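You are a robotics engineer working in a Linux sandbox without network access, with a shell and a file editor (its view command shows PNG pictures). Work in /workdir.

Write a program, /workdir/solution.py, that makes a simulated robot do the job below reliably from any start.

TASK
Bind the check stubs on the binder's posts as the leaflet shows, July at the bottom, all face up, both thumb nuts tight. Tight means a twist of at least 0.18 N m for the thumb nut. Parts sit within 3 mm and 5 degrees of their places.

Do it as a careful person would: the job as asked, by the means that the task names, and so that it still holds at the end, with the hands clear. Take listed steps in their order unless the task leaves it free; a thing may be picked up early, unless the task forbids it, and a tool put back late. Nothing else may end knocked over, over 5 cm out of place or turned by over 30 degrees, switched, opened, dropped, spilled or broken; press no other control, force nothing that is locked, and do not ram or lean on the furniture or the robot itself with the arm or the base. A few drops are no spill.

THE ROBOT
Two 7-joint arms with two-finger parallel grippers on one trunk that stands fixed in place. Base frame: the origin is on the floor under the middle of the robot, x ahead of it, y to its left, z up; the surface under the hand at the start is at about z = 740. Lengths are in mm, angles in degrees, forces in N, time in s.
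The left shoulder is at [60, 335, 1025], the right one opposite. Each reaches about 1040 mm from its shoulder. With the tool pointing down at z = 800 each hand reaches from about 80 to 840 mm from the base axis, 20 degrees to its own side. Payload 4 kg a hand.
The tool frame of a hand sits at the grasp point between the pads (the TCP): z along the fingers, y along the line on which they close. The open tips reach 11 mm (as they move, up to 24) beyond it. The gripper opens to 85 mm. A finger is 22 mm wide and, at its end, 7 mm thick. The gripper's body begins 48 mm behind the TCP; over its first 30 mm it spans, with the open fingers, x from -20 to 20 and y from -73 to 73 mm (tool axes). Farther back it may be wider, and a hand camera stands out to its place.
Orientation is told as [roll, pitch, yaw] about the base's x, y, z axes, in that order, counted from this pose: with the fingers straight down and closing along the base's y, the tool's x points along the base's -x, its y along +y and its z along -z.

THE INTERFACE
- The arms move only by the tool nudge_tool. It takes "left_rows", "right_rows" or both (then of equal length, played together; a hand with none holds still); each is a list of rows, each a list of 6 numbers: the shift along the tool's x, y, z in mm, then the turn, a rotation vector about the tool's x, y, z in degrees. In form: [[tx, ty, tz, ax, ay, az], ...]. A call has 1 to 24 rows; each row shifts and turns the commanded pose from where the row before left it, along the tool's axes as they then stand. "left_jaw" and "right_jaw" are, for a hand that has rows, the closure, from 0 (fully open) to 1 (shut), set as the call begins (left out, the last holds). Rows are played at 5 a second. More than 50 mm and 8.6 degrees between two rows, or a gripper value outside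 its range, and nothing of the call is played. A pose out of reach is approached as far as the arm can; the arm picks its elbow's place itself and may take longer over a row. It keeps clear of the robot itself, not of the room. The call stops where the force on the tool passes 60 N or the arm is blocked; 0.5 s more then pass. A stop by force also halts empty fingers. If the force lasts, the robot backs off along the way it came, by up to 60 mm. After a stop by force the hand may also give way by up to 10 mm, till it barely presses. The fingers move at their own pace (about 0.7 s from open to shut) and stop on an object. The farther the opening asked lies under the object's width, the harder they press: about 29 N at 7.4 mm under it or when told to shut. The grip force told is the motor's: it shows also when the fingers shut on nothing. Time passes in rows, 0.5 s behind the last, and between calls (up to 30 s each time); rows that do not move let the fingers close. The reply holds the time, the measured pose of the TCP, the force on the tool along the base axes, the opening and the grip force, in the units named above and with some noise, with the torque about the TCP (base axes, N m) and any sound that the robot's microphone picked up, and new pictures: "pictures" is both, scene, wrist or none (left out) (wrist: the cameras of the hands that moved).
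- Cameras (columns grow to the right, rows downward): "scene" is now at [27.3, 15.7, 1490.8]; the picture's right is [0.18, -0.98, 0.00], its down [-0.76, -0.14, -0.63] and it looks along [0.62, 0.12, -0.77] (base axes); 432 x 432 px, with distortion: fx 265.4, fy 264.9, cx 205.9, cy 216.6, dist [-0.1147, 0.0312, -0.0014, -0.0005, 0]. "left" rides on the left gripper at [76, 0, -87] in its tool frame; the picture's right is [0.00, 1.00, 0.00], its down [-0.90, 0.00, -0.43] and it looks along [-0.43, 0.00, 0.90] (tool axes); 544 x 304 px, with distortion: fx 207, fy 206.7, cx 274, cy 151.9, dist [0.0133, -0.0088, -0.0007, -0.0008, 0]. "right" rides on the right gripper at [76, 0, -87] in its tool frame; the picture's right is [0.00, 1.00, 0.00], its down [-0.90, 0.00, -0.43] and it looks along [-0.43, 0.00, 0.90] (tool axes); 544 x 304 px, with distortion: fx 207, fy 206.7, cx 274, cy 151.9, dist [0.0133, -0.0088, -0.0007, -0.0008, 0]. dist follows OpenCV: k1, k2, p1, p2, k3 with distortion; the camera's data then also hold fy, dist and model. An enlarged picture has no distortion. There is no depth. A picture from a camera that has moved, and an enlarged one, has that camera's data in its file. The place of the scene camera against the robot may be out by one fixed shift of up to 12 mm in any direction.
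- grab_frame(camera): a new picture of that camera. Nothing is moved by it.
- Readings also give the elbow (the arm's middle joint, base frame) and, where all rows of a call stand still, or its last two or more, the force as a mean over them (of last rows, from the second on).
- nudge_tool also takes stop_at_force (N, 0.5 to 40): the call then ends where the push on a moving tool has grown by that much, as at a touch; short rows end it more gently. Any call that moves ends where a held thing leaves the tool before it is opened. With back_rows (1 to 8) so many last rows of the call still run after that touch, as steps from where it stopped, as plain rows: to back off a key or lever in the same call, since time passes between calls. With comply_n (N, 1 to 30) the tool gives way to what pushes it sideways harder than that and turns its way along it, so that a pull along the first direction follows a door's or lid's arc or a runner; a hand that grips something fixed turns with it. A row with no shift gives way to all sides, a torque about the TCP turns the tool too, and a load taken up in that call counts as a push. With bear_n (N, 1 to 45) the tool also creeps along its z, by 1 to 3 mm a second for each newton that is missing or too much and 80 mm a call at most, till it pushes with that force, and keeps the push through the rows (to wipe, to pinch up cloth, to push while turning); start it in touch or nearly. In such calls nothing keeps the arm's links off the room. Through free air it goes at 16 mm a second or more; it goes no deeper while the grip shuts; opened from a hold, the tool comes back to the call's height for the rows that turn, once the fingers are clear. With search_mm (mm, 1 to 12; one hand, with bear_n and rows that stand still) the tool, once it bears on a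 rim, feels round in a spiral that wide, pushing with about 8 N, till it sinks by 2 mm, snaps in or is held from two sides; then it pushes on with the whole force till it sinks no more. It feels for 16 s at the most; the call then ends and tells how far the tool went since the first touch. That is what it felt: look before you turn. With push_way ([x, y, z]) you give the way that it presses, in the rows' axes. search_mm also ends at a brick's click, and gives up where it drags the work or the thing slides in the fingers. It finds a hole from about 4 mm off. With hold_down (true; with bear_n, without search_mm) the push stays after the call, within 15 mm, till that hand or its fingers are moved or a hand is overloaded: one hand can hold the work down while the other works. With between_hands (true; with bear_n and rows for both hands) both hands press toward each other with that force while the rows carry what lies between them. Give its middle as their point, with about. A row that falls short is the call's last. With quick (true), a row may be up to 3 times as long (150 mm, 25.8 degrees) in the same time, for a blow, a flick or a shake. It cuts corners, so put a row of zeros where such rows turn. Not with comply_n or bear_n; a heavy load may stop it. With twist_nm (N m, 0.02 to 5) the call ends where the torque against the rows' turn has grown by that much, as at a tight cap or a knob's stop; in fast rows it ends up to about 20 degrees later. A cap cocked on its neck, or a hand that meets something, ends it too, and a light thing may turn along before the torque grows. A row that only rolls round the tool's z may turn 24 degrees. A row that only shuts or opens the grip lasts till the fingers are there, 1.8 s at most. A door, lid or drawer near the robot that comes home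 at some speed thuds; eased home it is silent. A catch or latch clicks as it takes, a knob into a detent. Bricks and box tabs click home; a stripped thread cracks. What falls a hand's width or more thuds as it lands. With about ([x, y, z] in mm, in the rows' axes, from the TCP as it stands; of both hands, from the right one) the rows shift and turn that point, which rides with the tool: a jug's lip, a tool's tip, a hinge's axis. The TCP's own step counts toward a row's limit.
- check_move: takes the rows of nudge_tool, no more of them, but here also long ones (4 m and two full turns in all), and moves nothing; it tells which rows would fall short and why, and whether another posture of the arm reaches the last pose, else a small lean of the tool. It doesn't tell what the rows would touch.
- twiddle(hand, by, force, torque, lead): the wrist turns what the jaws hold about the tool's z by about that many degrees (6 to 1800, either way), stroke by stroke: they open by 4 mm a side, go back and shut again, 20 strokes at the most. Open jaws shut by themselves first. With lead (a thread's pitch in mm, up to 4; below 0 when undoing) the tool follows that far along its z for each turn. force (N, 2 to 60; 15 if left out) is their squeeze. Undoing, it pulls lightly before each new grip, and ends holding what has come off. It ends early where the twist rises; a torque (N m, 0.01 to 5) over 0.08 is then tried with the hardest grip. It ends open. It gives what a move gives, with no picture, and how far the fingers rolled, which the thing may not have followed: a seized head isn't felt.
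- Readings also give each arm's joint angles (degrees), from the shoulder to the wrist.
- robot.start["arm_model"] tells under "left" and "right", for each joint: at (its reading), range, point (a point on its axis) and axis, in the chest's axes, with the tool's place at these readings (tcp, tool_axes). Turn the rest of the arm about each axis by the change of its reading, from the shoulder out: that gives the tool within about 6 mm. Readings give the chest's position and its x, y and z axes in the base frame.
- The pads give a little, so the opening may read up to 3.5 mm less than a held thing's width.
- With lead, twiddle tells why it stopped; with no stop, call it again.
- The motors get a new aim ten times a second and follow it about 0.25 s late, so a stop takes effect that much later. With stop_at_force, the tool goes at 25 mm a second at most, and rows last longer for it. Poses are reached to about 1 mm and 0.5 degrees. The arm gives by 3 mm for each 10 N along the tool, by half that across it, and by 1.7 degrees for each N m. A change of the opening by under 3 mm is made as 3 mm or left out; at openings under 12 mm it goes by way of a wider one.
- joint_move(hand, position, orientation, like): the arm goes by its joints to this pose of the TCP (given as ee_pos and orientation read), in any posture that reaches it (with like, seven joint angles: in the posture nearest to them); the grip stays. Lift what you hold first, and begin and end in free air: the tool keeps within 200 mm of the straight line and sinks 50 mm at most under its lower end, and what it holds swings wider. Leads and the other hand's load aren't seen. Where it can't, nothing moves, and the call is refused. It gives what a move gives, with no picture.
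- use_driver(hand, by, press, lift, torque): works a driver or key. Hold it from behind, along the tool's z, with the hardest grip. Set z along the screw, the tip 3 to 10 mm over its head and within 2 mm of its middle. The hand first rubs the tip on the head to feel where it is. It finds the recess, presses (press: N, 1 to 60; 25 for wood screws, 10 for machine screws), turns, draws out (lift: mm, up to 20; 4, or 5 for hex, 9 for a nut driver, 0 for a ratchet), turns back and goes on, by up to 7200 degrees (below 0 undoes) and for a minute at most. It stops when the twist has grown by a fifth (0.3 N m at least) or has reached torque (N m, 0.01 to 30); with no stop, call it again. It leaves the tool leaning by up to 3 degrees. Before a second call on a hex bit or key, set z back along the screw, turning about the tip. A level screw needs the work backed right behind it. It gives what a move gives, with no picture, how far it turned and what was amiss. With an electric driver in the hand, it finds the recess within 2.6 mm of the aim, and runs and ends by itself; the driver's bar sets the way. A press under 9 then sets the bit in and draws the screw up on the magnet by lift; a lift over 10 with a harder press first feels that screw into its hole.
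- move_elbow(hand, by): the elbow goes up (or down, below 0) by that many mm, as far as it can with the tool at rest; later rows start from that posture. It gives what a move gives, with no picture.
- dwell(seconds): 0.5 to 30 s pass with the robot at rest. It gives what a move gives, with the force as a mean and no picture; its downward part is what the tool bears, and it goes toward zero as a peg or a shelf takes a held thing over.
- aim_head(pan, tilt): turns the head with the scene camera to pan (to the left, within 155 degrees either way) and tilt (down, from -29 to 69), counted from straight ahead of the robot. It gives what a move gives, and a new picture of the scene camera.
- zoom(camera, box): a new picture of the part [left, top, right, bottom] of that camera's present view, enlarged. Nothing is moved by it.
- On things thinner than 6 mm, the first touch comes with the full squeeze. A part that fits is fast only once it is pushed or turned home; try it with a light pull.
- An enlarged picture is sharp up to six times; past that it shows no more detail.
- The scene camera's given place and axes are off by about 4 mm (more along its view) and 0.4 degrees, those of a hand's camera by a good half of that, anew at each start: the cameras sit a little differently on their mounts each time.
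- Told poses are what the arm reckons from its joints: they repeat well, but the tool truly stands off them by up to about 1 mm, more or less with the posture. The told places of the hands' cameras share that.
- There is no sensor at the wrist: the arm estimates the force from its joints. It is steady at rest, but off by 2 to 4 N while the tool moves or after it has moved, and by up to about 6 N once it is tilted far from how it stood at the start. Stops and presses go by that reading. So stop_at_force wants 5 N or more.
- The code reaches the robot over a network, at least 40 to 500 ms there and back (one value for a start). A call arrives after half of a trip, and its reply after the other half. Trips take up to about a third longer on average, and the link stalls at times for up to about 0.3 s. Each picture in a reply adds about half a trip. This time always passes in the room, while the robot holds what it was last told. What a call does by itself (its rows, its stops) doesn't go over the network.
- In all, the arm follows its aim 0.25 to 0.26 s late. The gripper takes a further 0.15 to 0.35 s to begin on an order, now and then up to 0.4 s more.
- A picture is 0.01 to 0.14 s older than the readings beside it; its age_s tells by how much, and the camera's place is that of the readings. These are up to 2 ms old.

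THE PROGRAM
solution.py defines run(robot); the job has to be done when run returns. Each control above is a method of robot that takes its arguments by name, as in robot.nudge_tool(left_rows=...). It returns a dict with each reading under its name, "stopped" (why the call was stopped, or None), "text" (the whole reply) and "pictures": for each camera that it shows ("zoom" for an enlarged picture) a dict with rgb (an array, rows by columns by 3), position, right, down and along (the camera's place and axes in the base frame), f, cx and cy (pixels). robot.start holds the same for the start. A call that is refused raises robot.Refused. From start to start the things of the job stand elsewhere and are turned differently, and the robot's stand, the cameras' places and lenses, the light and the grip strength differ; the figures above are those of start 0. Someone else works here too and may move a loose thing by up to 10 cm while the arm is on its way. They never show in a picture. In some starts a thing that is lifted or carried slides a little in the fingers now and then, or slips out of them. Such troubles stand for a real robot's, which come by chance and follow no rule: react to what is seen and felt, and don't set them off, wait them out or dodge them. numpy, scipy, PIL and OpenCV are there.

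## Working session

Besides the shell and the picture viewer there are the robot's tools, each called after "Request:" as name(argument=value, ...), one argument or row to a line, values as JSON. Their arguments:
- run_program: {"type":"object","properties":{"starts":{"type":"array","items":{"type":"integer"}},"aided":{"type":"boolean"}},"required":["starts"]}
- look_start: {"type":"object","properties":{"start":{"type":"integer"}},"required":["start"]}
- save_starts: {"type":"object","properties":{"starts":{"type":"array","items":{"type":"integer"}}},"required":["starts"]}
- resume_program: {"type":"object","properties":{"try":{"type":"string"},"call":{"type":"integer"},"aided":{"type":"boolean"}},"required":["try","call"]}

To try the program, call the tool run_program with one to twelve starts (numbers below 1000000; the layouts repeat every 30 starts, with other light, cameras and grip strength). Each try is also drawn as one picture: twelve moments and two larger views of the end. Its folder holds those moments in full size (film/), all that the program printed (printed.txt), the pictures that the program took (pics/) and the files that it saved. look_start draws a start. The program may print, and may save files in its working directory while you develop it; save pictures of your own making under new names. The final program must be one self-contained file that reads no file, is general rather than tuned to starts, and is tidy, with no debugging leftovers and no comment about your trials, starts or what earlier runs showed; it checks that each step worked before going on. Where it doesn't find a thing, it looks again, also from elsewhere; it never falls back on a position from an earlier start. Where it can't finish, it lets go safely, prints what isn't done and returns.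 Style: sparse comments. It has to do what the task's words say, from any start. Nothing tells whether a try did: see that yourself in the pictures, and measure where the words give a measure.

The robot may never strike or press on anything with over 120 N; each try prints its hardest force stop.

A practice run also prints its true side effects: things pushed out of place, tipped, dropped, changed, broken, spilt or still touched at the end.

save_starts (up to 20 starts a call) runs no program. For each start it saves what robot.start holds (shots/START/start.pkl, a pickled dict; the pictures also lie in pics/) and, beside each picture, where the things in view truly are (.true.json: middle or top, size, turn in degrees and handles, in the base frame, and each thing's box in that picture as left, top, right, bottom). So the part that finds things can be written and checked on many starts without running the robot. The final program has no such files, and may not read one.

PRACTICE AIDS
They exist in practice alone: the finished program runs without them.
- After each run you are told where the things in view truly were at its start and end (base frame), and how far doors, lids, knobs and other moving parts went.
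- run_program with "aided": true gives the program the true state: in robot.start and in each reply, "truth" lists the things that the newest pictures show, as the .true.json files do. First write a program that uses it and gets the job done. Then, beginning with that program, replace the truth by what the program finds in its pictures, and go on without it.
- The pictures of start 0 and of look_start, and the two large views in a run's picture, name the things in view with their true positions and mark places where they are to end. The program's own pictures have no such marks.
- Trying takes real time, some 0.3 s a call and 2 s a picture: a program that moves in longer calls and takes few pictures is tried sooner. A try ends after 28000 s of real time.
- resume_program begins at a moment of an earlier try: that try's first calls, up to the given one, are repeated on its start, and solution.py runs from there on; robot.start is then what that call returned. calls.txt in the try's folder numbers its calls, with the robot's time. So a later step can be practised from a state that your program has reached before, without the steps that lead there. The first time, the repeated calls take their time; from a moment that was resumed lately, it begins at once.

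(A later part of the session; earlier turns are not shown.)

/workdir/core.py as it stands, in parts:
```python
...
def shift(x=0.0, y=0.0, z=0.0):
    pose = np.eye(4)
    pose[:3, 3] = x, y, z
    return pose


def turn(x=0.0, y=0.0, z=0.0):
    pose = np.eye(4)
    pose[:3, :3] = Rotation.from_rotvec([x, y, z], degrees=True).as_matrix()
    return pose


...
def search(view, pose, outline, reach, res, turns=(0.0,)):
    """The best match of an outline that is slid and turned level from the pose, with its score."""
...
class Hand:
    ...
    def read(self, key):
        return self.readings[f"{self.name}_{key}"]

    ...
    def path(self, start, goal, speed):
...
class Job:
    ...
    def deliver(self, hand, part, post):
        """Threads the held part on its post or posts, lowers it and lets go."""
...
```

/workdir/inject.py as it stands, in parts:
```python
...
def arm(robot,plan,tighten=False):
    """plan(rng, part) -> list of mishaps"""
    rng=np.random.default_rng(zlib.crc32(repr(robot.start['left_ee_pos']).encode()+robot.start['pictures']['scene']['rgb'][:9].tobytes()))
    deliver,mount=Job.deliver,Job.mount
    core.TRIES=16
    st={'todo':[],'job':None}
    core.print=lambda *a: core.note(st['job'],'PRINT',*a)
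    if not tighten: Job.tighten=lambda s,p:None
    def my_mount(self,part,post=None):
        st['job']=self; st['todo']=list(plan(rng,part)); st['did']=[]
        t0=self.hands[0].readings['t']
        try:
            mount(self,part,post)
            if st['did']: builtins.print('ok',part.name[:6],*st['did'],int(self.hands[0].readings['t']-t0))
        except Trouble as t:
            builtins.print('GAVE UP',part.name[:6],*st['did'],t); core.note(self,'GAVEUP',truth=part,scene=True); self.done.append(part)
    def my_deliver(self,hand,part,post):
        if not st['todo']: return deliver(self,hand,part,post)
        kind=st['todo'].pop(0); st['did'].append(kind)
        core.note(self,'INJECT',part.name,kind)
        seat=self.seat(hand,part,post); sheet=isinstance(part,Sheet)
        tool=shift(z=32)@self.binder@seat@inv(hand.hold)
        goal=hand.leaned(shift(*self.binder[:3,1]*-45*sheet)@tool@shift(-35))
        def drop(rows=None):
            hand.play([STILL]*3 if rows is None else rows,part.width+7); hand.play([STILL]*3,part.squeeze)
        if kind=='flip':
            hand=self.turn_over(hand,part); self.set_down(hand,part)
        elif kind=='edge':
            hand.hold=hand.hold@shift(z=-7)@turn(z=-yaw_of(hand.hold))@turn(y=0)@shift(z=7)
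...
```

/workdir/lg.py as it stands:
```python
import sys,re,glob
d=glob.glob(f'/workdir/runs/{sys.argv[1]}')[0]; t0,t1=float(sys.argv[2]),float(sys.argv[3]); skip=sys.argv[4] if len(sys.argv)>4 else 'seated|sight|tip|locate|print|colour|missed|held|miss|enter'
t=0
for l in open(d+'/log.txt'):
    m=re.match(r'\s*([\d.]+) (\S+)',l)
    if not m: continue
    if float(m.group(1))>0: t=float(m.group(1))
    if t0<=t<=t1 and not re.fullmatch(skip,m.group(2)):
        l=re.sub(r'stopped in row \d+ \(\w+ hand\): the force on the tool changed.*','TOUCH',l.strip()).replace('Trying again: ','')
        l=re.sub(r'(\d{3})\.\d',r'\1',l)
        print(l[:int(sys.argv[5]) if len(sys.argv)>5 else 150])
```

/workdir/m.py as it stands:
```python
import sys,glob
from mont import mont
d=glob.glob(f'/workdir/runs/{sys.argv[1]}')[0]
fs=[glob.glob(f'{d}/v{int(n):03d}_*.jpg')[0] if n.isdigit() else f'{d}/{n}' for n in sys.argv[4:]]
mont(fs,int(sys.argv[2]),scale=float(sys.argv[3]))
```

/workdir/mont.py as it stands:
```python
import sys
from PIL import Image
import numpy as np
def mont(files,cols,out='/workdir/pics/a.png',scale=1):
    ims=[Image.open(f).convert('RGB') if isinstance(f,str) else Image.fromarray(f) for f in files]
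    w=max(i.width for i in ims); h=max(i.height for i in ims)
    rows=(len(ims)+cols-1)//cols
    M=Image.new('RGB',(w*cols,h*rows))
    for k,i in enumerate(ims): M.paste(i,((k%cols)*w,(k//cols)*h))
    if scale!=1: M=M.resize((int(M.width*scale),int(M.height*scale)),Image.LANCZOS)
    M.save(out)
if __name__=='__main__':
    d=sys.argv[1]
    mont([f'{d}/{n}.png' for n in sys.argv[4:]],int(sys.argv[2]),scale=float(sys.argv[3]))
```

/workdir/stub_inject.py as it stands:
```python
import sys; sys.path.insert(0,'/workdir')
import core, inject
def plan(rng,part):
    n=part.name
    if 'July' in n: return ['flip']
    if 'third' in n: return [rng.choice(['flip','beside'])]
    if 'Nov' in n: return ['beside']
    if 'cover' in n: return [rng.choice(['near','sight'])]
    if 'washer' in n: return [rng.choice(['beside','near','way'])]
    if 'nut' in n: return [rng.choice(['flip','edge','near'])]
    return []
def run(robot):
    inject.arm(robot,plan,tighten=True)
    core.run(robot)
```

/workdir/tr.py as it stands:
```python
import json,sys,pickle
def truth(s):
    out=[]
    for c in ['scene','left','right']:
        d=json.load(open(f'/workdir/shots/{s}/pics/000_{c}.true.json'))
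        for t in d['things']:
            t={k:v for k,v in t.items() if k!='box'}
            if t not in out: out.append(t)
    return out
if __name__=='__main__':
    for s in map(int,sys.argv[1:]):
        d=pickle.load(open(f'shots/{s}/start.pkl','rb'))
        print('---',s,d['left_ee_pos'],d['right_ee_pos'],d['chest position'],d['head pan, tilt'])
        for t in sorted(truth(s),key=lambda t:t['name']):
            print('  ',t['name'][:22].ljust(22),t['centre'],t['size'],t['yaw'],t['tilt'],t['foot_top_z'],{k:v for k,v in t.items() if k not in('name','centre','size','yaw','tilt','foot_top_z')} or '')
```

```bash
cd /workdir && python - <<'EOF'
import glob,re,numpy as np,dbg
from tr import truth
for d in sorted(glob.glob('runs/03[12]_*')+glob.glob('runs/02[789]_*')+glob.glob('runs/030_*')):
    s=int(d.split('start')[1])%30; T=truth(s); seen={}; out=[]
    for l in open(d+'/log.txt'):
        m=re.search(r' far (\w+)[a-z ]*(\[.*?\]|-)',l)
        if not m: continue
        n=m.group(1)
        if n in seen: continue
        seen[n]=1
        if m.group(2)=='-': out.append(n+' none'); continue
        p=[float(v) for v in m.group(2)[1:-1].split()]
        ds=[np.hypot(p[0]-t['centre'][0],p[1]-t['centre'][1]) for t in T if t['name'].startswith(dbg.NAMES[n[:4]])]
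        if ds and min(ds)>6: out.append(f'{n} {min(ds):.0f}')
    if out: print(d,out)
EOF
```

```text
runs/027_start0 ['third 7']
runs/027_start18 ['third 7']
runs/027_start3 ['third 501']
runs/028_start0 ['third 6']
runs/028_start14 ['third 6']
runs/028_start16 ['third 550']
runs/028_start18 ['third 7']
runs/028_start29 ['third 6']
runs/028_start3 ['fourth 8']
runs/029_start1 ['fourth 8']
runs/029_start2 ['third 6', 'fourth 6']
runs/029_start4 ['fourth 7', 'washer 7']
runs/029_start5 ['third 9', 'fourth 7']
runs/029_start6 ['fourth 7']
runs/029_start7 ['third 7']
runs/030_start4 ['third 22', 'December 7']
runs/030_start7 ['third 7', 'fourth 8']
runs/030_start8 ['third 6']
runs/030_start9 ['fourth 7']
runs/031_start10 ['fourth 7']
runs/031_start11 ['third 7']
runs/031_start12 ['third 8', 'fourth 8']
runs/031_start15 ['fourth 7']
runs/031_start17 ['third 8']
runs/031_start19 ['fourth 8']
runs/032_start11 ['third 7']
runs/032_start15 ['fourth 6']
runs/032_start20 ['fourth 6']
runs/032_start21 ['fourth 7']
runs/032_start22 ['third 7', 'fourth 8']
runs/032_start23 ['third 7']
runs/032_start25 ['third 6', 'fourth 6']
```

```bash
cd /workdir && python - <<'EOF'
s=open('inject.py').read()
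s=s.replace("    core.TRIES=16\n","")
s=s.replace("""        t0=self.hands[0].readings['t']
""","""        t0=self.hands[0].readings['t']
        if st['todo'][:1]==['guess']:
            st['did'].append(st['todo'].pop(0)); a=rng.uniform(0,6.28); r=rng.uniform(35,100)
            self.spots[part]=[shift(r*np.cos(a),r*np.sin(a))@p for p in self.spots[part]]
""")
s=s.replace("""        seat=self.seat(hand,part,post); sheet""","""        if kind=='binder':
            a=rng.choice([0,3.14])+rng.uniform(-.4,.4); r=rng.uniform(20,70)
            self.binder=shift(r*np.cos(a),r*np.sin(a))@self.binder@turn(z=rng.uniform(-20,20))
            return deliver(self,hand,part,post)
        seat=self.seat(hand,part,post); sheet""")
open('inject.py','w').write(s)
EOF
cat > solution.py <<'EOF'
import sys; sys.path.insert(0,'/workdir')
import core, inject
def plan(rng,part):
    if rng.random()<0.35: return []
    return [str(rng.choice(['way','way','way','near','near','sight','beside','binder','guess']))]
def run(robot):
    inject.arm(robot,plan,tighten=False)
    core.run(robot)
EOF
cp solution.py stub_inject.py
```

```text
(no output)
```

Request:
run_program(
  starts=[23,26,27,28,31,32],
  aided=true,
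)

```text
start 23: the program ran to its end; ended at 1979 s after 1191 calls; force stops 0; side effects: stub nut on the floor; picture: runs/033_start23/film.png
truly, at the start (base frame, mm): binder back middle [528.0, -51.0, 790.0], turned -3.0 degrees; july stub bundle middle [520.0, -394.0, 757.0], turned -88.0 degrees; august stub bundle middle [415.0, 285.0, 757.0], turned -90.0 degrees; september stub bundle middle [428.0, -240.0, 757.0], turned -92.0 degrees; third quarter divider middle [507.0, 126.0, 753.0], turned -87.0 degrees; october stub bundle middle [507.0, 286.0, 757.0], turned -89.0 degrees; november stub bundle middle [428.0, -394.0, 757.0], turned -91.0 degrees; december stub bundle middle [415.0, 131.0, 757.0], turned -93.0 degrees; fourth quarter divider middle [520.0, -246.0, 753.0], turned -88.0 degrees; binder cover middle [599.0, 286.0, 754.0], turned -90.0 degrees; post washer middle [741.0, 255.0, 743.0], turned -26.0 degrees; post washer middle [635.0, 117.0, 747.0], turned -18.0 degrees; thumb nut middle [731.0, -295.0, 747.0], turned 161.0 degrees; thumb nut middle [603.0, -314.0, 751.0], turned -166.0 degrees; right stub tray middle [520.0, -320.0, 746.0], turned -90.0 degrees; left stub tray middle [507.0, 206.0, 746.0], turned -90.0 degrees
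truly, at the end (base frame, mm): binder back middle [533.0, -51.0, 790.0], turned -4.0 degrees; july stub bundle middle [532.0, -51.0, 753.0], turned -3.0 degrees; august stub bundle middle [533.0, -51.0, 764.0], turned -3.0 degrees; september stub bundle middle [533.0, -51.0, 775.0], turned -3.0 degrees; third quarter divider middle [560.0, 43.0, 751.0], turned 1.0 degrees; october stub bundle middle [533.0, -50.0, 786.0], turned -4.0 degrees; november stub bundle middle [533.0, -52.0, 797.0], turned -3.0 degrees; december stub bundle middle [533.0, -50.0, 808.0], turned -4.0 degrees; fourth quarter divider middle [538.0, -52.0, 815.0], turned -3.0 degrees; binder cover middle [534.0, -50.0, 818.0], turned -4.0 degrees; post washer middle [493.0, -32.0, 823.0], turned -61.0 degrees; post washer middle [573.0, -37.0, 823.0], turned -74.0 degrees; thumb nut middle [494.0, -33.0, 840.0], turned -168.0 degrees; right stub tray middle [520.0, -320.0, 746.0], turned -90.0 degrees; left stub tray middle [507.0, 206.0, 746.0], turned -90.0 degrees
GAVE UP third  way the third quarter divider could not be put on
ok Novemb near 99
ok Decemb near 165
ok washer near 88
ok washer near 83
ok thumb  way 69
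GAVE UP thumb  the thumb nut is not to be seen

start 26: the program ran to its end; ended at 1071 s after 642 calls; force stops 0; side effects: none; picture: runs/033_start26/film.png
truly, at the start (base frame, mm): binder back middle [504.0, 103.0, 790.0], turned -63.0 degrees; july stub bundle middle [495.0, -236.0, 757.0], turned -85.0 degrees; august stub bundle middle [428.0, 450.0, 757.0], turned -90.0 degrees; september stub bundle middle [394.0, -88.0, 757.0], turned -89.0 degrees; third quarter divider middle [520.0, 290.0, 753.0], turned -87.0 degrees; october stub bundle middle [520.0, 450.0, 757.0], turned -89.0 degrees; november stub bundle middle [403.0, -242.0, 757.0], turned -88.0 degrees; december stub bundle middle [428.0, 296.0, 757.0], turned -93.0 degrees; fourth quarter divider middle [487.0, -89.0, 753.0], turned -85.0 degrees; binder cover middle [612.0, 450.0, 754.0], turned -90.0 degrees; post washer middle [722.0, 409.0, 743.0], turned 10.0 degrees; post washer middle [745.0, 342.0, 743.0], turned -72.0 degrees; thumb nut middle [610.0, -130.0, 751.0], turned 65.0 degrees; thumb nut middle [589.0, -263.0, 751.0], turned -66.0 degrees; right stub tray middle [491.0, -163.0, 746.0], turned -87.0 degrees; left stub tray middle [520.0, 370.0, 746.0], turned -90.0 degrees
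truly, at the end (base frame, mm): binder back middle [504.0, 103.0, 790.0], turned -63.0 degrees; july stub bundle middle [504.0, 103.0, 753.0], turned -64.0 degrees; august stub bundle middle [503.0, 104.0, 764.0], turned -63.0 degrees; september stub bundle middle [504.0, 103.0, 775.0], turned -63.0 degrees; third quarter divider middle [506.0, 98.0, 782.0], turned -64.0 degrees; october stub bundle middle [503.0, 104.0, 788.0], turned -63.0 degrees; november stub bundle middle [504.0, 104.0, 799.0], turned -63.0 degrees; december stub bundle middle [504.0, 104.0, 810.0], turned -63.0 degrees; fourth quarter divider middle [506.0, 99.0, 817.0], turned -63.0 degrees; binder cover middle [503.0, 103.0, 820.0], turned -63.0 degrees; post washer middle [536.0, 75.0, 825.0], turned 8.0 degrees; post washer middle [500.0, 146.0, 825.0], turned -105.0 degrees; thumb nut middle [536.0, 75.0, 840.0], turned -127.0 degrees; thumb nut middle [500.0, 146.0, 840.0], turned -24.0 degrees; left stub tray middle [520.0, 369.0, 746.0], turned -90.0 degrees
ok August guess 41
ok Septem way 94
ok Octobe binder 63
ok Novemb guess 75
ok fourth near 209
ok cover guess 42
ok washer near 83
ok washer way 125
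ok thumb  guess 40
ok thumb  beside 90

start 27: the program ran to its end; ended at 2048 s after 1024 calls; force stops 0; side effects: none; picture: runs/033_start27/film.png
truly, at the start (base frame, mm): binder back middle [493.0, 54.0, 790.0], turned 147.0 degrees; july stub bundle middle [477.0, -295.0, 757.0], turned -82.0 degrees; august stub bundle middle [381.0, 385.0, 757.0], turned -87.0 degrees; september stub bundle middle [369.0, -152.0, 757.0], turned -86.0 degrees; third quarter divider middle [481.0, 229.0, 753.0], turned -84.0 degrees; october stub bundle middle [473.0, 389.0, 757.0], turned -86.0 degrees; november stub bundle middle [386.0, -305.0, 757.0], turned -85.0 degrees; december stub bundle middle [388.0, 231.0, 757.0], turned -90.0 degrees; fourth quarter divider middle [461.0, -148.0, 753.0], turned -82.0 degrees; binder cover middle [565.0, 393.0, 754.0], turned -87.0 degrees; post washer middle [600.0, 310.0, 747.0], turned 174.0 degrees; post washer middle [615.0, 259.0, 747.0], turned 165.0 degrees; thumb nut middle [559.0, -167.0, 751.0], turned -73.0 degrees; thumb nut middle [579.0, -230.0, 751.0], turned 123.0 degrees; right stub tray middle [469.0, -221.0, 746.0], turned -84.0 degrees; binder leaflet middle [784.0, 99.0, 873.0], turned -96.0 degrees
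truly, at the end (base frame, mm): binder back middle [489.0, 61.0, 790.0], turned 140.0 degrees; july stub bundle middle [489.0, 61.0, 753.0], turned 140.0 degrees; august stub bundle middle [488.0, 61.0, 764.0], turned 140.0 degrees; september stub bundle middle [490.0, 60.0, 775.0], turned 140.0 degrees; third quarter divider middle [382.0, 106.0, 782.0], turned 150.0 degrees; october stub bundle middle [489.0, 61.0, 788.0], turned 140.0 degrees; november stub bundle middle [489.0, 61.0, 799.0], turned 140.0 degrees; december stub bundle middle [489.0, 61.0, 810.0], turned 140.0 degrees; fourth quarter divider middle [485.0, 65.0, 816.0], turned 140.0 degrees; binder cover middle [490.0, 61.0, 819.0], turned 140.0 degrees; post washer middle [509.0, 23.0, 823.0], turned 146.0 degrees; post washer middle [448.0, 74.0, 825.0], turned 110.0 degrees; thumb nut middle [448.0, 75.0, 840.0], turned 176.0 degrees; thumb nut middle [509.0, 23.0, 840.0], turned 160.0 degrees; left stub tray middle [475.0, 307.0, 746.0], turned -88.0 degrees; right stub tray middle [469.0, -221.0, 746.0], turned -84.0 degrees
ok July s way 204
ok Septem way 234
GAVE UP third  near the third quarter divider is not to be seen
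ok Octobe way 144
ok Novemb binder 86
ok cover way 132
ok washer sight 90
ok thumb  near 98
ok thumb  near 305

start 28: the program ran to its end; ended at 2429 s after 1124 calls; force stops 0; side effects: stub jul was dropped, not set down; stub dec was dropped, not set down; stub sep was dropped, not set down; picture: runs/033_start28/film.png
truly, at the start (base frame, mm): binder back middle [487.0, 10.0, 790.0], turned 76.0 degrees; july stub bundle middle [470.0, -365.0, 757.0], turned -85.0 degrees; august stub bundle middle [378.0, 350.0, 757.0], turned -90.0 degrees; september stub bundle middle [370.0, -216.0, 757.0], turned -89.0 degrees; third quarter divider middle [470.0, 190.0, 753.0], turned -87.0 degrees; october stub bundle middle [470.0, 350.0, 757.0], turned -89.0 degrees; november stub bundle middle [378.0, -370.0, 757.0], turned -88.0 degrees; december stub bundle middle [378.0, 196.0, 757.0], turned -93.0 degrees; fourth quarter divider middle [463.0, -217.0, 753.0], turned -85.0 degrees; binder cover middle [562.0, 350.0, 754.0], turned -90.0 degrees; post washer middle [606.0, 340.0, 747.0], turned -114.0 degrees; post washer middle [640.0, 247.0, 743.0], turned -92.0 degrees; thumb nut middle [549.0, -159.0, 751.0], turned 162.0 degrees; thumb nut middle [535.0, -304.0, 751.0], turned -130.0 degrees; left stub tray middle [470.0, 270.0, 746.0], turned -90.0 degrees; right stub tray middle [466.0, -291.0, 746.0], turned -87.0 degrees
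truly, at the end (base frame, mm): binder back middle [482.0, 11.0, 790.0], turned 75.0 degrees; july stub bundle middle [482.0, 10.0, 753.0], turned 75.0 degrees; august stub bundle middle [482.0, 11.0, 764.0], turned 75.0 degrees; september stub bundle middle [482.0, 10.0, 775.0], turned 76.0 degrees; third quarter divider middle [484.0, 17.0, 782.0], turned 75.0 degrees; october stub bundle middle [483.0, 11.0, 788.0], turned 75.0 degrees; november stub bundle middle [483.0, 11.0, 799.0], turned 76.0 degrees; december stub bundle middle [483.0, 11.0, 810.0], turned 76.0 degrees; fourth quarter divider middle [485.0, 17.0, 817.0], turned 75.0 degrees; binder cover middle [483.0, 11.0, 820.0], turned 74.0 degrees; post washer middle [457.0, -24.0, 825.0], turned -162.0 degrees; post washer middle [551.0, -19.0, 750.0], turned 146.0 degrees; thumb nut middle [477.0, 53.0, 840.0], turned -171.0 degrees; thumb nut middle [456.0, -24.0, 840.0], turned -88.0 degrees; right stub tray middle [466.0, -292.0, 746.0], turned -87.0 degrees; left stub tray middle [470.0, 270.0, 746.0], turned -90.0 degrees
ok July s sight 131
ok Septem sight 882
ok third  binder 82
ok Decemb way 215
ok fourth binder 73
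ok cover near 159
ok washer near 97
GAVE UP washer the washer is not to be seen

start 31: the program ran to its end; ended at 3846 s after 2516 calls; force stops 1, the hardest at 60 N; side effects: none; picture: runs/033_start31/film.png
truly, at the start (base frame, mm): binder back middle [428.0, 13.0, 790.0], turned 71.0 degrees; july stub bundle middle [403.0, -325.0, 757.0], turned -87.0 degrees; august stub bundle middle [328.0, 350.0, 757.0], turned -90.0 degrees; september stub bundle middle [308.0, -172.0, 757.0], turned -91.0 degrees; third quarter divider middle [420.0, 190.0, 753.0], turned -87.0 degrees; october stub bundle middle [420.0, 350.0, 757.0], turned -89.0 degrees; november stub bundle middle [311.0, -326.0, 757.0], turned -90.0 degrees; december stub bundle middle [328.0, 196.0, 757.0], turned -93.0 degrees; fourth quarter divider middle [401.0, -177.0, 753.0], turned -87.0 degrees; binder cover middle [512.0, 350.0, 754.0], turned -90.0 degrees; post washer middle [653.0, 301.0, 743.0], turned -130.0 degrees; post washer middle [509.0, 204.0, 747.0], turned -105.0 degrees; thumb nut middle [627.0, -250.0, 747.0], turned -7.0 degrees; thumb nut middle [471.0, -265.0, 751.0], turned -76.0 degrees; right stub tray middle [402.0, -251.0, 746.0], turned -89.0 degrees; left stub tray middle [420.0, 270.0, 746.0], turned -90.0 degrees
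truly, at the end (base frame, mm): binder back middle [417.0, -12.0, 790.0], turned 77.0 degrees; july stub bundle middle [417.0, -13.0, 753.0], turned 77.0 degrees; august stub bundle middle [417.0, -12.0, 764.0], turned 77.0 degrees; september stub bundle middle [418.0, -12.0, 775.0], turned 77.0 degrees; october stub bundle middle [417.0, -12.0, 788.0], turned 78.0 degrees; november stub bundle middle [424.0, 75.0, 793.0], turned 89.0 degrees; december stub bundle middle [414.0, 348.0, 757.0], turned 91.0 degrees; fourth quarter divider middle [398.0, -321.0, 753.0], turned 94.0 degrees; binder cover middle [398.0, -326.0, 756.0], turned 93.0 degrees; post washer middle [393.0, -47.0, 797.0], turned -171.0 degrees; post washer middle [401.0, 12.0, 797.0], turned -167.0 degrees; thumb nut middle [482.0, -196.0, 756.0], turned 24.0 degrees; thumb nut middle [393.0, -48.0, 840.0], turned -71.0 degrees; left stub tray middle [420.0, 277.0, 746.0], turned -90.0 degrees; right stub tray middle [402.0, -251.0, 746.0], turned -89.0 degrees
ok July s way 237
GAVE UP Novemb near the November stubs is not to be seen
GAVE UP Decemb the binder is not to be seen
GAVE UP fourth binder the binder is not to be seen
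GAVE UP cover sight the binder is not to be seen
ok washer way 80
ok washer binder 723
GAVE UP thumb  the thumb nut is not to be seen

start 32: the program ran to its end; ended at 1395 s after 821 calls; force stops 0; side effects: none; picture: runs/033_start32/film.png
truly, at the start (base frame, mm): binder back middle [518.0, 96.0, 790.0], turned -145.0 degrees; july stub bundle middle [493.0, -247.0, 757.0], turned -89.0 degrees; august stub bundle middle [378.0, 447.0, 757.0], turned -92.0 degrees; september stub bundle middle [403.0, -92.0, 757.0], turned -93.0 degrees; third quarter divider middle [463.0, 284.0, 753.0], turned -89.0 degrees; october stub bundle middle [470.0, 443.0, 757.0], turned -91.0 degrees; november stub bundle middle [401.0, -246.0, 757.0], turned -92.0 degrees; december stub bundle middle [372.0, 293.0, 757.0], turned -95.0 degrees; fourth quarter divider middle [495.0, -99.0, 753.0], turned -89.0 degrees; binder cover middle [562.0, 440.0, 754.0], turned -92.0 degrees; post washer middle [564.0, 367.0, 747.0], turned -88.0 degrees; post washer middle [598.0, 326.0, 747.0], turned -63.0 degrees; thumb nut middle [571.0, -110.0, 751.0], turned 71.0 degrees; thumb nut middle [560.0, -274.0, 751.0], turned -88.0 degrees; right stub tray middle [494.0, -173.0, 746.0], turned -91.0 degrees; left stub tray middle [466.0, 364.0, 746.0], turned -92.0 degrees
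truly, at the end (base frame, mm): binder back middle [518.0, 95.0, 790.0], turned -145.0 degrees; july stub bundle middle [519.0, 95.0, 753.0], turned -145.0 degrees; august stub bundle middle [518.0, 95.0, 764.0], turned -145.0 degrees; september stub bundle middle [519.0, 95.0, 775.0], turned -145.0 degrees; third quarter divider middle [514.0, 92.0, 782.0], turned -145.0 degrees; october stub bundle middle [519.0, 95.0, 788.0], turned -145.0 degrees; november stub bundle middle [518.0, 95.0, 799.0], turned -144.0 degrees; december stub bundle middle [518.0, 96.0, 810.0], turned -145.0 degrees; fourth quarter divider middle [413.0, 60.0, 746.0], turned -113.0 degrees; binder cover middle [519.0, 96.0, 818.0], turned -145.0 degrees; post washer middle [560.0, 106.0, 823.0], turned -111.0 degrees; post washer middle [495.0, 60.0, 823.0], turned -131.0 degrees; thumb nut middle [495.0, 59.0, 840.0], turned 70.0 degrees; thumb nut middle [560.0, 105.0, 840.0], turned -54.0 degrees; left stub tray middle [466.0, 364.0, 746.0], turned -92.0 degrees; right stub tray middle [494.0, -173.0, 746.0], turned -91.0 degrees
ok August way 105
ok third  way 96
ok Octobe beside 117
ok Novemb guess 77
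GAVE UP fourth way the fourth quarter divider is not to be seen
ok cover way 109
ok washer near 76
ok thumb  way 178
```

```bash
cd /workdir; grep -n "INJECT\|GAVEUP" runs/033_start32/log.txt | cut -c1-120; T=$(grep "INJECT fourth" runs/033_start32/log.txt | awk '{print $1}'); python lg.py 033_start32 $T $(python -c "print($T+200)") 'print|missed|tip|held|miss|enter|seated|looks' 150 | head -50
```

```text
49: 130.0 INJECT August stubs way 
103: 278.3 INJECT third quarter divider way 
137: 372.8 INJECT October stubs beside 
221: 625.1 INJECT fourth quarter divider way 
291: 937.1 GAVEUP   TRUE [439.0 48.0 787.0 -107.0 48]
304: 984.1 INJECT cover way 
346:1076.7 INJECT washer near 
445:1231.5 INJECT thumb nut way 
625 INJECT fourth quarter divider way
634 PRINT injected
634 TROUBLE   TRUE [439 48.0 787 -107 48]
0.0 locate 1.52 [561 435 762 -92.6 2.46] 1.00
652 far fourth quarter divider [561 435 762 -92.6 2.46] v112
652 colour [94.3 55.7 60.0] 0.74 0.13
656 survey [0 0 0 2 2 0 0 2 1] v113
0.0 locate 0.93 [454 60.6 748 -118 7.77] 0.99
0.0 locate 1.13 [436 47.7 809 -132 52.2] 0.61
668 far fourth quarter divider - v114
0.0 locate 1.54 [561 435 762 -92.6 2.49] 1.00
678 far fourth quarter divider [561 435 762 -92.6 2.49] v115
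678 colour [100 61.8 66.2] 0.70 0.14
682 survey [0 0 0 2 2 0 0 1 1] v116
0.0 locate 1.11 [295 406 761 88.7 10.5] 0.98
0.0 locate 1.22 [294 408 769 -85.8 39.3] 0.77
689 far fourth quarter divider - v117
700 survey [0 0 0 2 2 0 0 1 1] v118
0.0 locate 0.96 [291 314 756 -90.2 7.76] 0.99
0.0 locate 1.12 [290 258 790 -101 41.6] 0.75
706 far fourth quarter divider - v119
721 survey [0 0 0 2 2 0 0 1 0] v120
0.0 locate 1.01 [290 277 749 87.6 4.75] 1.00
0.0 locate 1.02 [291 262 768 -88.8 39.5] 0.77
730 far fourth quarter divider - v121
742 survey [0 0 0 2 2 0 0 1 0] v122
0.0 locate 0.44 [690 -429 764 -77.4 2.38] 1.00
0.0 locate 0.45 [690 -420 759 107 16.2] 0.96
751 far fourth quarter divider - v123
770 survey [0 0 0 2 2 0 0 1 0] v124
0.0 locate 0.82 [438 33.1 774 86.8 11.6] 0.98
0.0 locate 0.82 [438 33.1 774 86.8 11.6] 0.98
784 far fourth quarter divider - v125
794 PRINT the fourth quarter divider is not to be seen
794 TROUBLE   TRUE [439 48.0 787 -107 48]
807 survey [0 0 0 2 2 0 0 2 1] v129
0.0 locate 0.93 [449 60.7 766 63.2 0.69] 1.00
0.0 locate 1.16 [436 48.2 806 -130 50.7] 0.63
819 far fourth quarter divider - v130
0.0 locate 1.50 [561 435 762 -92.7 2.46] 1.00
```

```bash
cd /workdir && for s in 23 27 28 31; do grep "INJECT\|GAVEUP" runs/033_start$s/log.txt | grep -B1 GAVEUP | cut -c1-130; done; python - <<'EOF'
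import glob,re
from mont import mont
def after(s,pat,k=0):
    L=open(f'/workdir/runs/033_start{s}/log.txt').read().split('\n')
    i=[j for j,l in enumerate(L) if pat in l][k]
    return [int(re.search(r'v(\d+)',l).group(1)) for l in L[i:] if ' far ' in l][:8]
print(after(23,'INJECT third'),after(27,'INJECT third'),after(31,'INJECT Nov'),after(28,'INJECT washer',-1))
EOF
python m.py 033_start32 3 0.9 114 125 130
```

```text
 201.6 INJECT third quarter divider way 
 988.3 GAVEUP   TRUE [560.0 43.0 751.0 0.00 159]
--
1574.6 INJECT thumb nut way 
1974.5 GAVEUP   TRUE [494.0 -33.0 840.0 -168.0 0]
 596.7 INJECT third quarter divider near 
 997.6 GAVEUP   TRUE [413.0 117.0 794.0 146.0 43]
1846.5 INJECT washer near 
2333.8 GAVEUP   TRUE [457.0 -24.0 825.0 -162.0 0] [551.0 -19.0 750.0 146.0 90]
 562.2 INJECT November stubs near 
 772.6 GAVEUP   TRUE [424.0 76.0 798.0 87.0 64]
1056.5 GAVEUP   TRUE [414.0 345.0 757.0 91.0 0]
1083.2 INJECT fourth quarter divider binder 
1606.8 GAVEUP   TRUE [399.0 -321.0 753.0 93.0 0]
1629.6 INJECT cover sight 
2031.1 GAVEUP   TRUE [398.0 -326.0 756.0 93.0 0]
--
2149.7 INJECT washer binder 
3840.8 GAVEUP   TRUE [393.0 -48.0 840.0 -71.0 0] [482.0 -196.0 756.0 24.0 90]Traceback (most recent call last):
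  File "<stdin>", line 7, in <module>
  File "<stdin>", line 6, in after
AttributeError: 'NoneType' object has no attribute 'group'
```

View /workdir/pics/a.png

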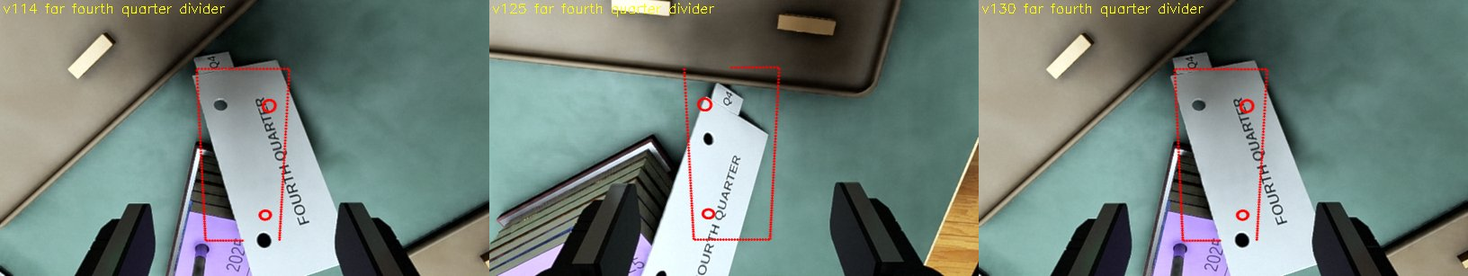

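```bash
cd /workdir && cat > lv.py <<'EOF'
import re,sys
def views(run,t0,t1,kinds=('far','survey','near','drag')):
    out=[];t=0
    for l in open(f'/workdir/runs/{run}/log.txt'):
        m=re.match(r'\s*([\d.]+) (\S+)',l); v=re.search(r' v(\d+)',l)
        if m and float(m.group(1))>0: t=float(m.group(1))
        if m and v and t0<=t<=t1 and m.group(2) in kinds: out.append((m.group(2)[0],int(v.group(1))))
    return out
if __name__=='__main__': print(' '.join(f'{a}{b}' for a,b in views(sys.argv[1],float(sys.argv[2]),float(sys.argv[3]))))
EOF
python lv.py 033_start27 596 998; python lv.py 033_start31 562 773; python lv.py 033_start23 201 500; python lv.py 033_start28 1900 2334;  python lv.py 033_start32 625 940; python lg.py 033_start23 201 560 'locate|print|colour|missed|tip|held|miss|enter|seated|looks|far|survey|sight' 130 | head -50
```

```text
s95 f96 f97 f98 f99 s100 f101 s102 f103 s104 f105 s106 f107 s108 f109 s113 f114 f115 f116 f117 s118 f119 s120 f121 s122 f123 s124 f125 s126 f127
s102 f103 s104 f105 s106 s107 s108 s109 s113 f114 s115 f116 s117 s118 s119 s120
s50 f51 n52 s53 f54 n55 f59 n60 d61 f65 n66 d67 f71 n72 f76 n77 f81 n82 d83 f87 n88 f93 n94
s243 f244 f245 f246 s247 f248 f249 f250 f251 s252 f253 f254 f255 s256 f257 f258 s259 f260 f261 s262 f263 f264 f265 s268 f269 f270 f271 s272 f273 f274 f275 f276 s277 f278 f279 f280 s281 f282 f283 f284 s285 f286 f287 s288 f289 f290
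f112 s113 f114 f115 s116 f117 s118 f119 s120 f121 s122 f123 s124 f125 s129 f130 f131 s132 f133 s134 f135 s136 s137 f138 s139 f140
201 INJECT third quarter divider way
210 PRINT injected
210 TROUBLE   TRUE [496 22.0 747 -7.00 169]
239 near - v052
265 near [491 24.5 745 173 2.62] v055
270 down 4.12 [0.40 -0.50 1.20] TOUCH
270 PRINT the way to the third quarter divider is blocked
270 TROUBLE   TRUE [496 22.0 747 -7.00 169]
292 near [491 24.0 747 172 10.2] v060
294 drag [491 24.0 747 172 10.2] [-55.0 0.00 0.00] 0.59 [491 26.9 771 139 12.0] True v061
307 PRINT there was no room to take the third quarter divider
307 TROUBLE   TRUE [489 24.0 748 -5.00 165]
330 near [483 26.8 746 175 8.64] v066
332 drag [483 26.8 746 175 8.64] [-11.5 9.64 0.00] 1.89 [483 29.8 770 139 12.0] True v067
344 PRINT there was no room to take the third quarter divider
344 TROUBLE   TRUE [487 26.0 748 -4.00 168]
367 near [482 28.4 744 175 1.85] v072
372 down 5.38 [-1.00 -0.20 0.70] TOUCH
372 PRINT the way to the third quarter divider is blocked
372 TROUBLE   TRUE [487 26.0 748 -4.00 168]
394 near [481 27.8 747 175 10.4] v077
399 down 6.20 [-1.10 -1.50 0.70] TOUCH
399 PRINT the way to the third quarter divider is blocked
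399 TROUBLE   TRUE [487 26.0 748 -4.00 168]
421 near [482 27.6 747 175 9.66] v082
424 drag [482 27.6 747 175 9.66] [-11.5 9.64 0.00] 2.37 [481 30.6 771 139 12.0] True v083
436 PRINT there was no room to take the third quarter divider
436 TROUBLE   TRUE [486 26.0 748 -4.00 168]
459 near [481 28.9 744 175 0.40] v088
464 down 4.93 [-0.70 -0.60 -0.30] TOUCH
464 PRINT the way to the third quarter divider is blocked
464 TROUBLE   TRUE [486 26.0 748 -4.00 168]
488 near [481 28.4 747 175 10.4] v094
494 down 6.66 [-0.20 0.10 2.20] TOUCH
494 PRINT the way to the third quarter divider is blocked
494 TROUBLE   TRUE [486 26.0 748 -4.00 168]
516 near [480 27.2 748 176 11.9] v099
518 drag [480 27.2 748 176 11.9] [51.7 18.8 0.00] 2.00 [479 30.3 772 139 12.0] True v100
535 PRINT there was no room to take the third quarter divider
535 TROUBLE   TRUE [502 33.0 753 -3.00 176]
557 near [496 34.6 747 177 12.8] v105
559 PRINT the way to the third quarter divider is blocked
559 TROUBLE   TRUE [502 33.0 749 -3.00 165]
```

```bash
cd /workdir && python - <<'EOF'
import glob
from mont import mont
from PIL import Image
import numpy as np
def f(s,n):
    im=Image.open(glob.glob(f'/workdir/runs/033_start{s}/v{n:03d}_*.jpg')[0]).convert('RGB')
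    k=min(544/im.width,304/im.height); return np.array(im.resize((int(im.width*k),int(im.height*k))))
mont([f(23,54),f(23,60),f(23,61),f(27,96),f(27,100),f(27,97),f(31,103),f(31,104),f(31,105),f(28,244),f(28,247),f(28,245)],3,scale=0.9)
EOF
python lg.py 033_start28 1940 2100 'print|colour|missed|tip|held|miss|enter|seated|sight' 150 | head -36
```

```text
1944 far washer - v246
1953 rings [[[551 -19.0 748] 0.61] [[493 1.31 827] 0] [[303 -176 758] 0] [[439 96.2 758] 0]]
1953 rings [[[549 -159 756] 0.87] [[534 -304 756] 0.82] [[548 -155 758] 0] [[535 -300 758] 0]]
1953 survey [1 0 0 2 0 0 0 1 1 1 1 2 2] v247
0.0 looks 0.00 0.00
0.0 looks 0.00 0.00
0.0 looks 0.00 0.00
0.0 looks 0.00 0.00
0.0 looks 0.00 0.00
0.0 locate 0.82 [548 -18.4 745 -0.80 13.4] 0.97
0.0 looks 0.00 0.00
0.0 looks 0.00 0.00
0.0 looks 0.03 0.04
0.0 looks 0.00 0.00
0.0 looks 0.00 0.00
0.0 looks 0.14 0.02
0.0 locate 0.82 [548 -18.4 745 -0.80 13.4] 0.97
1966 far washer - v248
0.0 looks 0.00 0.00
0.0 looks 0.00 0.00
0.0 looks 0.00 0.00
0.0 looks 0.00 0.00
0.0 looks 0.00 0.00
0.0 locate 1.65 [458 -24.6 832 71.6 1.66] 1.00
1976 far washer [458 -24.6 832 71.6 1.66] v249
0.0 looks 0.91 0.45
0.0 looks 0.91 0.44
0.0 looks 0.90 0.44
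0.0 looks 0.90 0.44
0.0 looks 0.89 0.44
0.0 locate 0.00 [263 -174 778 45.0 8.87] 0.99
0.0 looks 0.03 0.01
0.0 looks 0.00 0.00
0.0 looks 0.00 0.00
0.0 looks 0.00 0.00
0.0 looks 0.00 0.00
```

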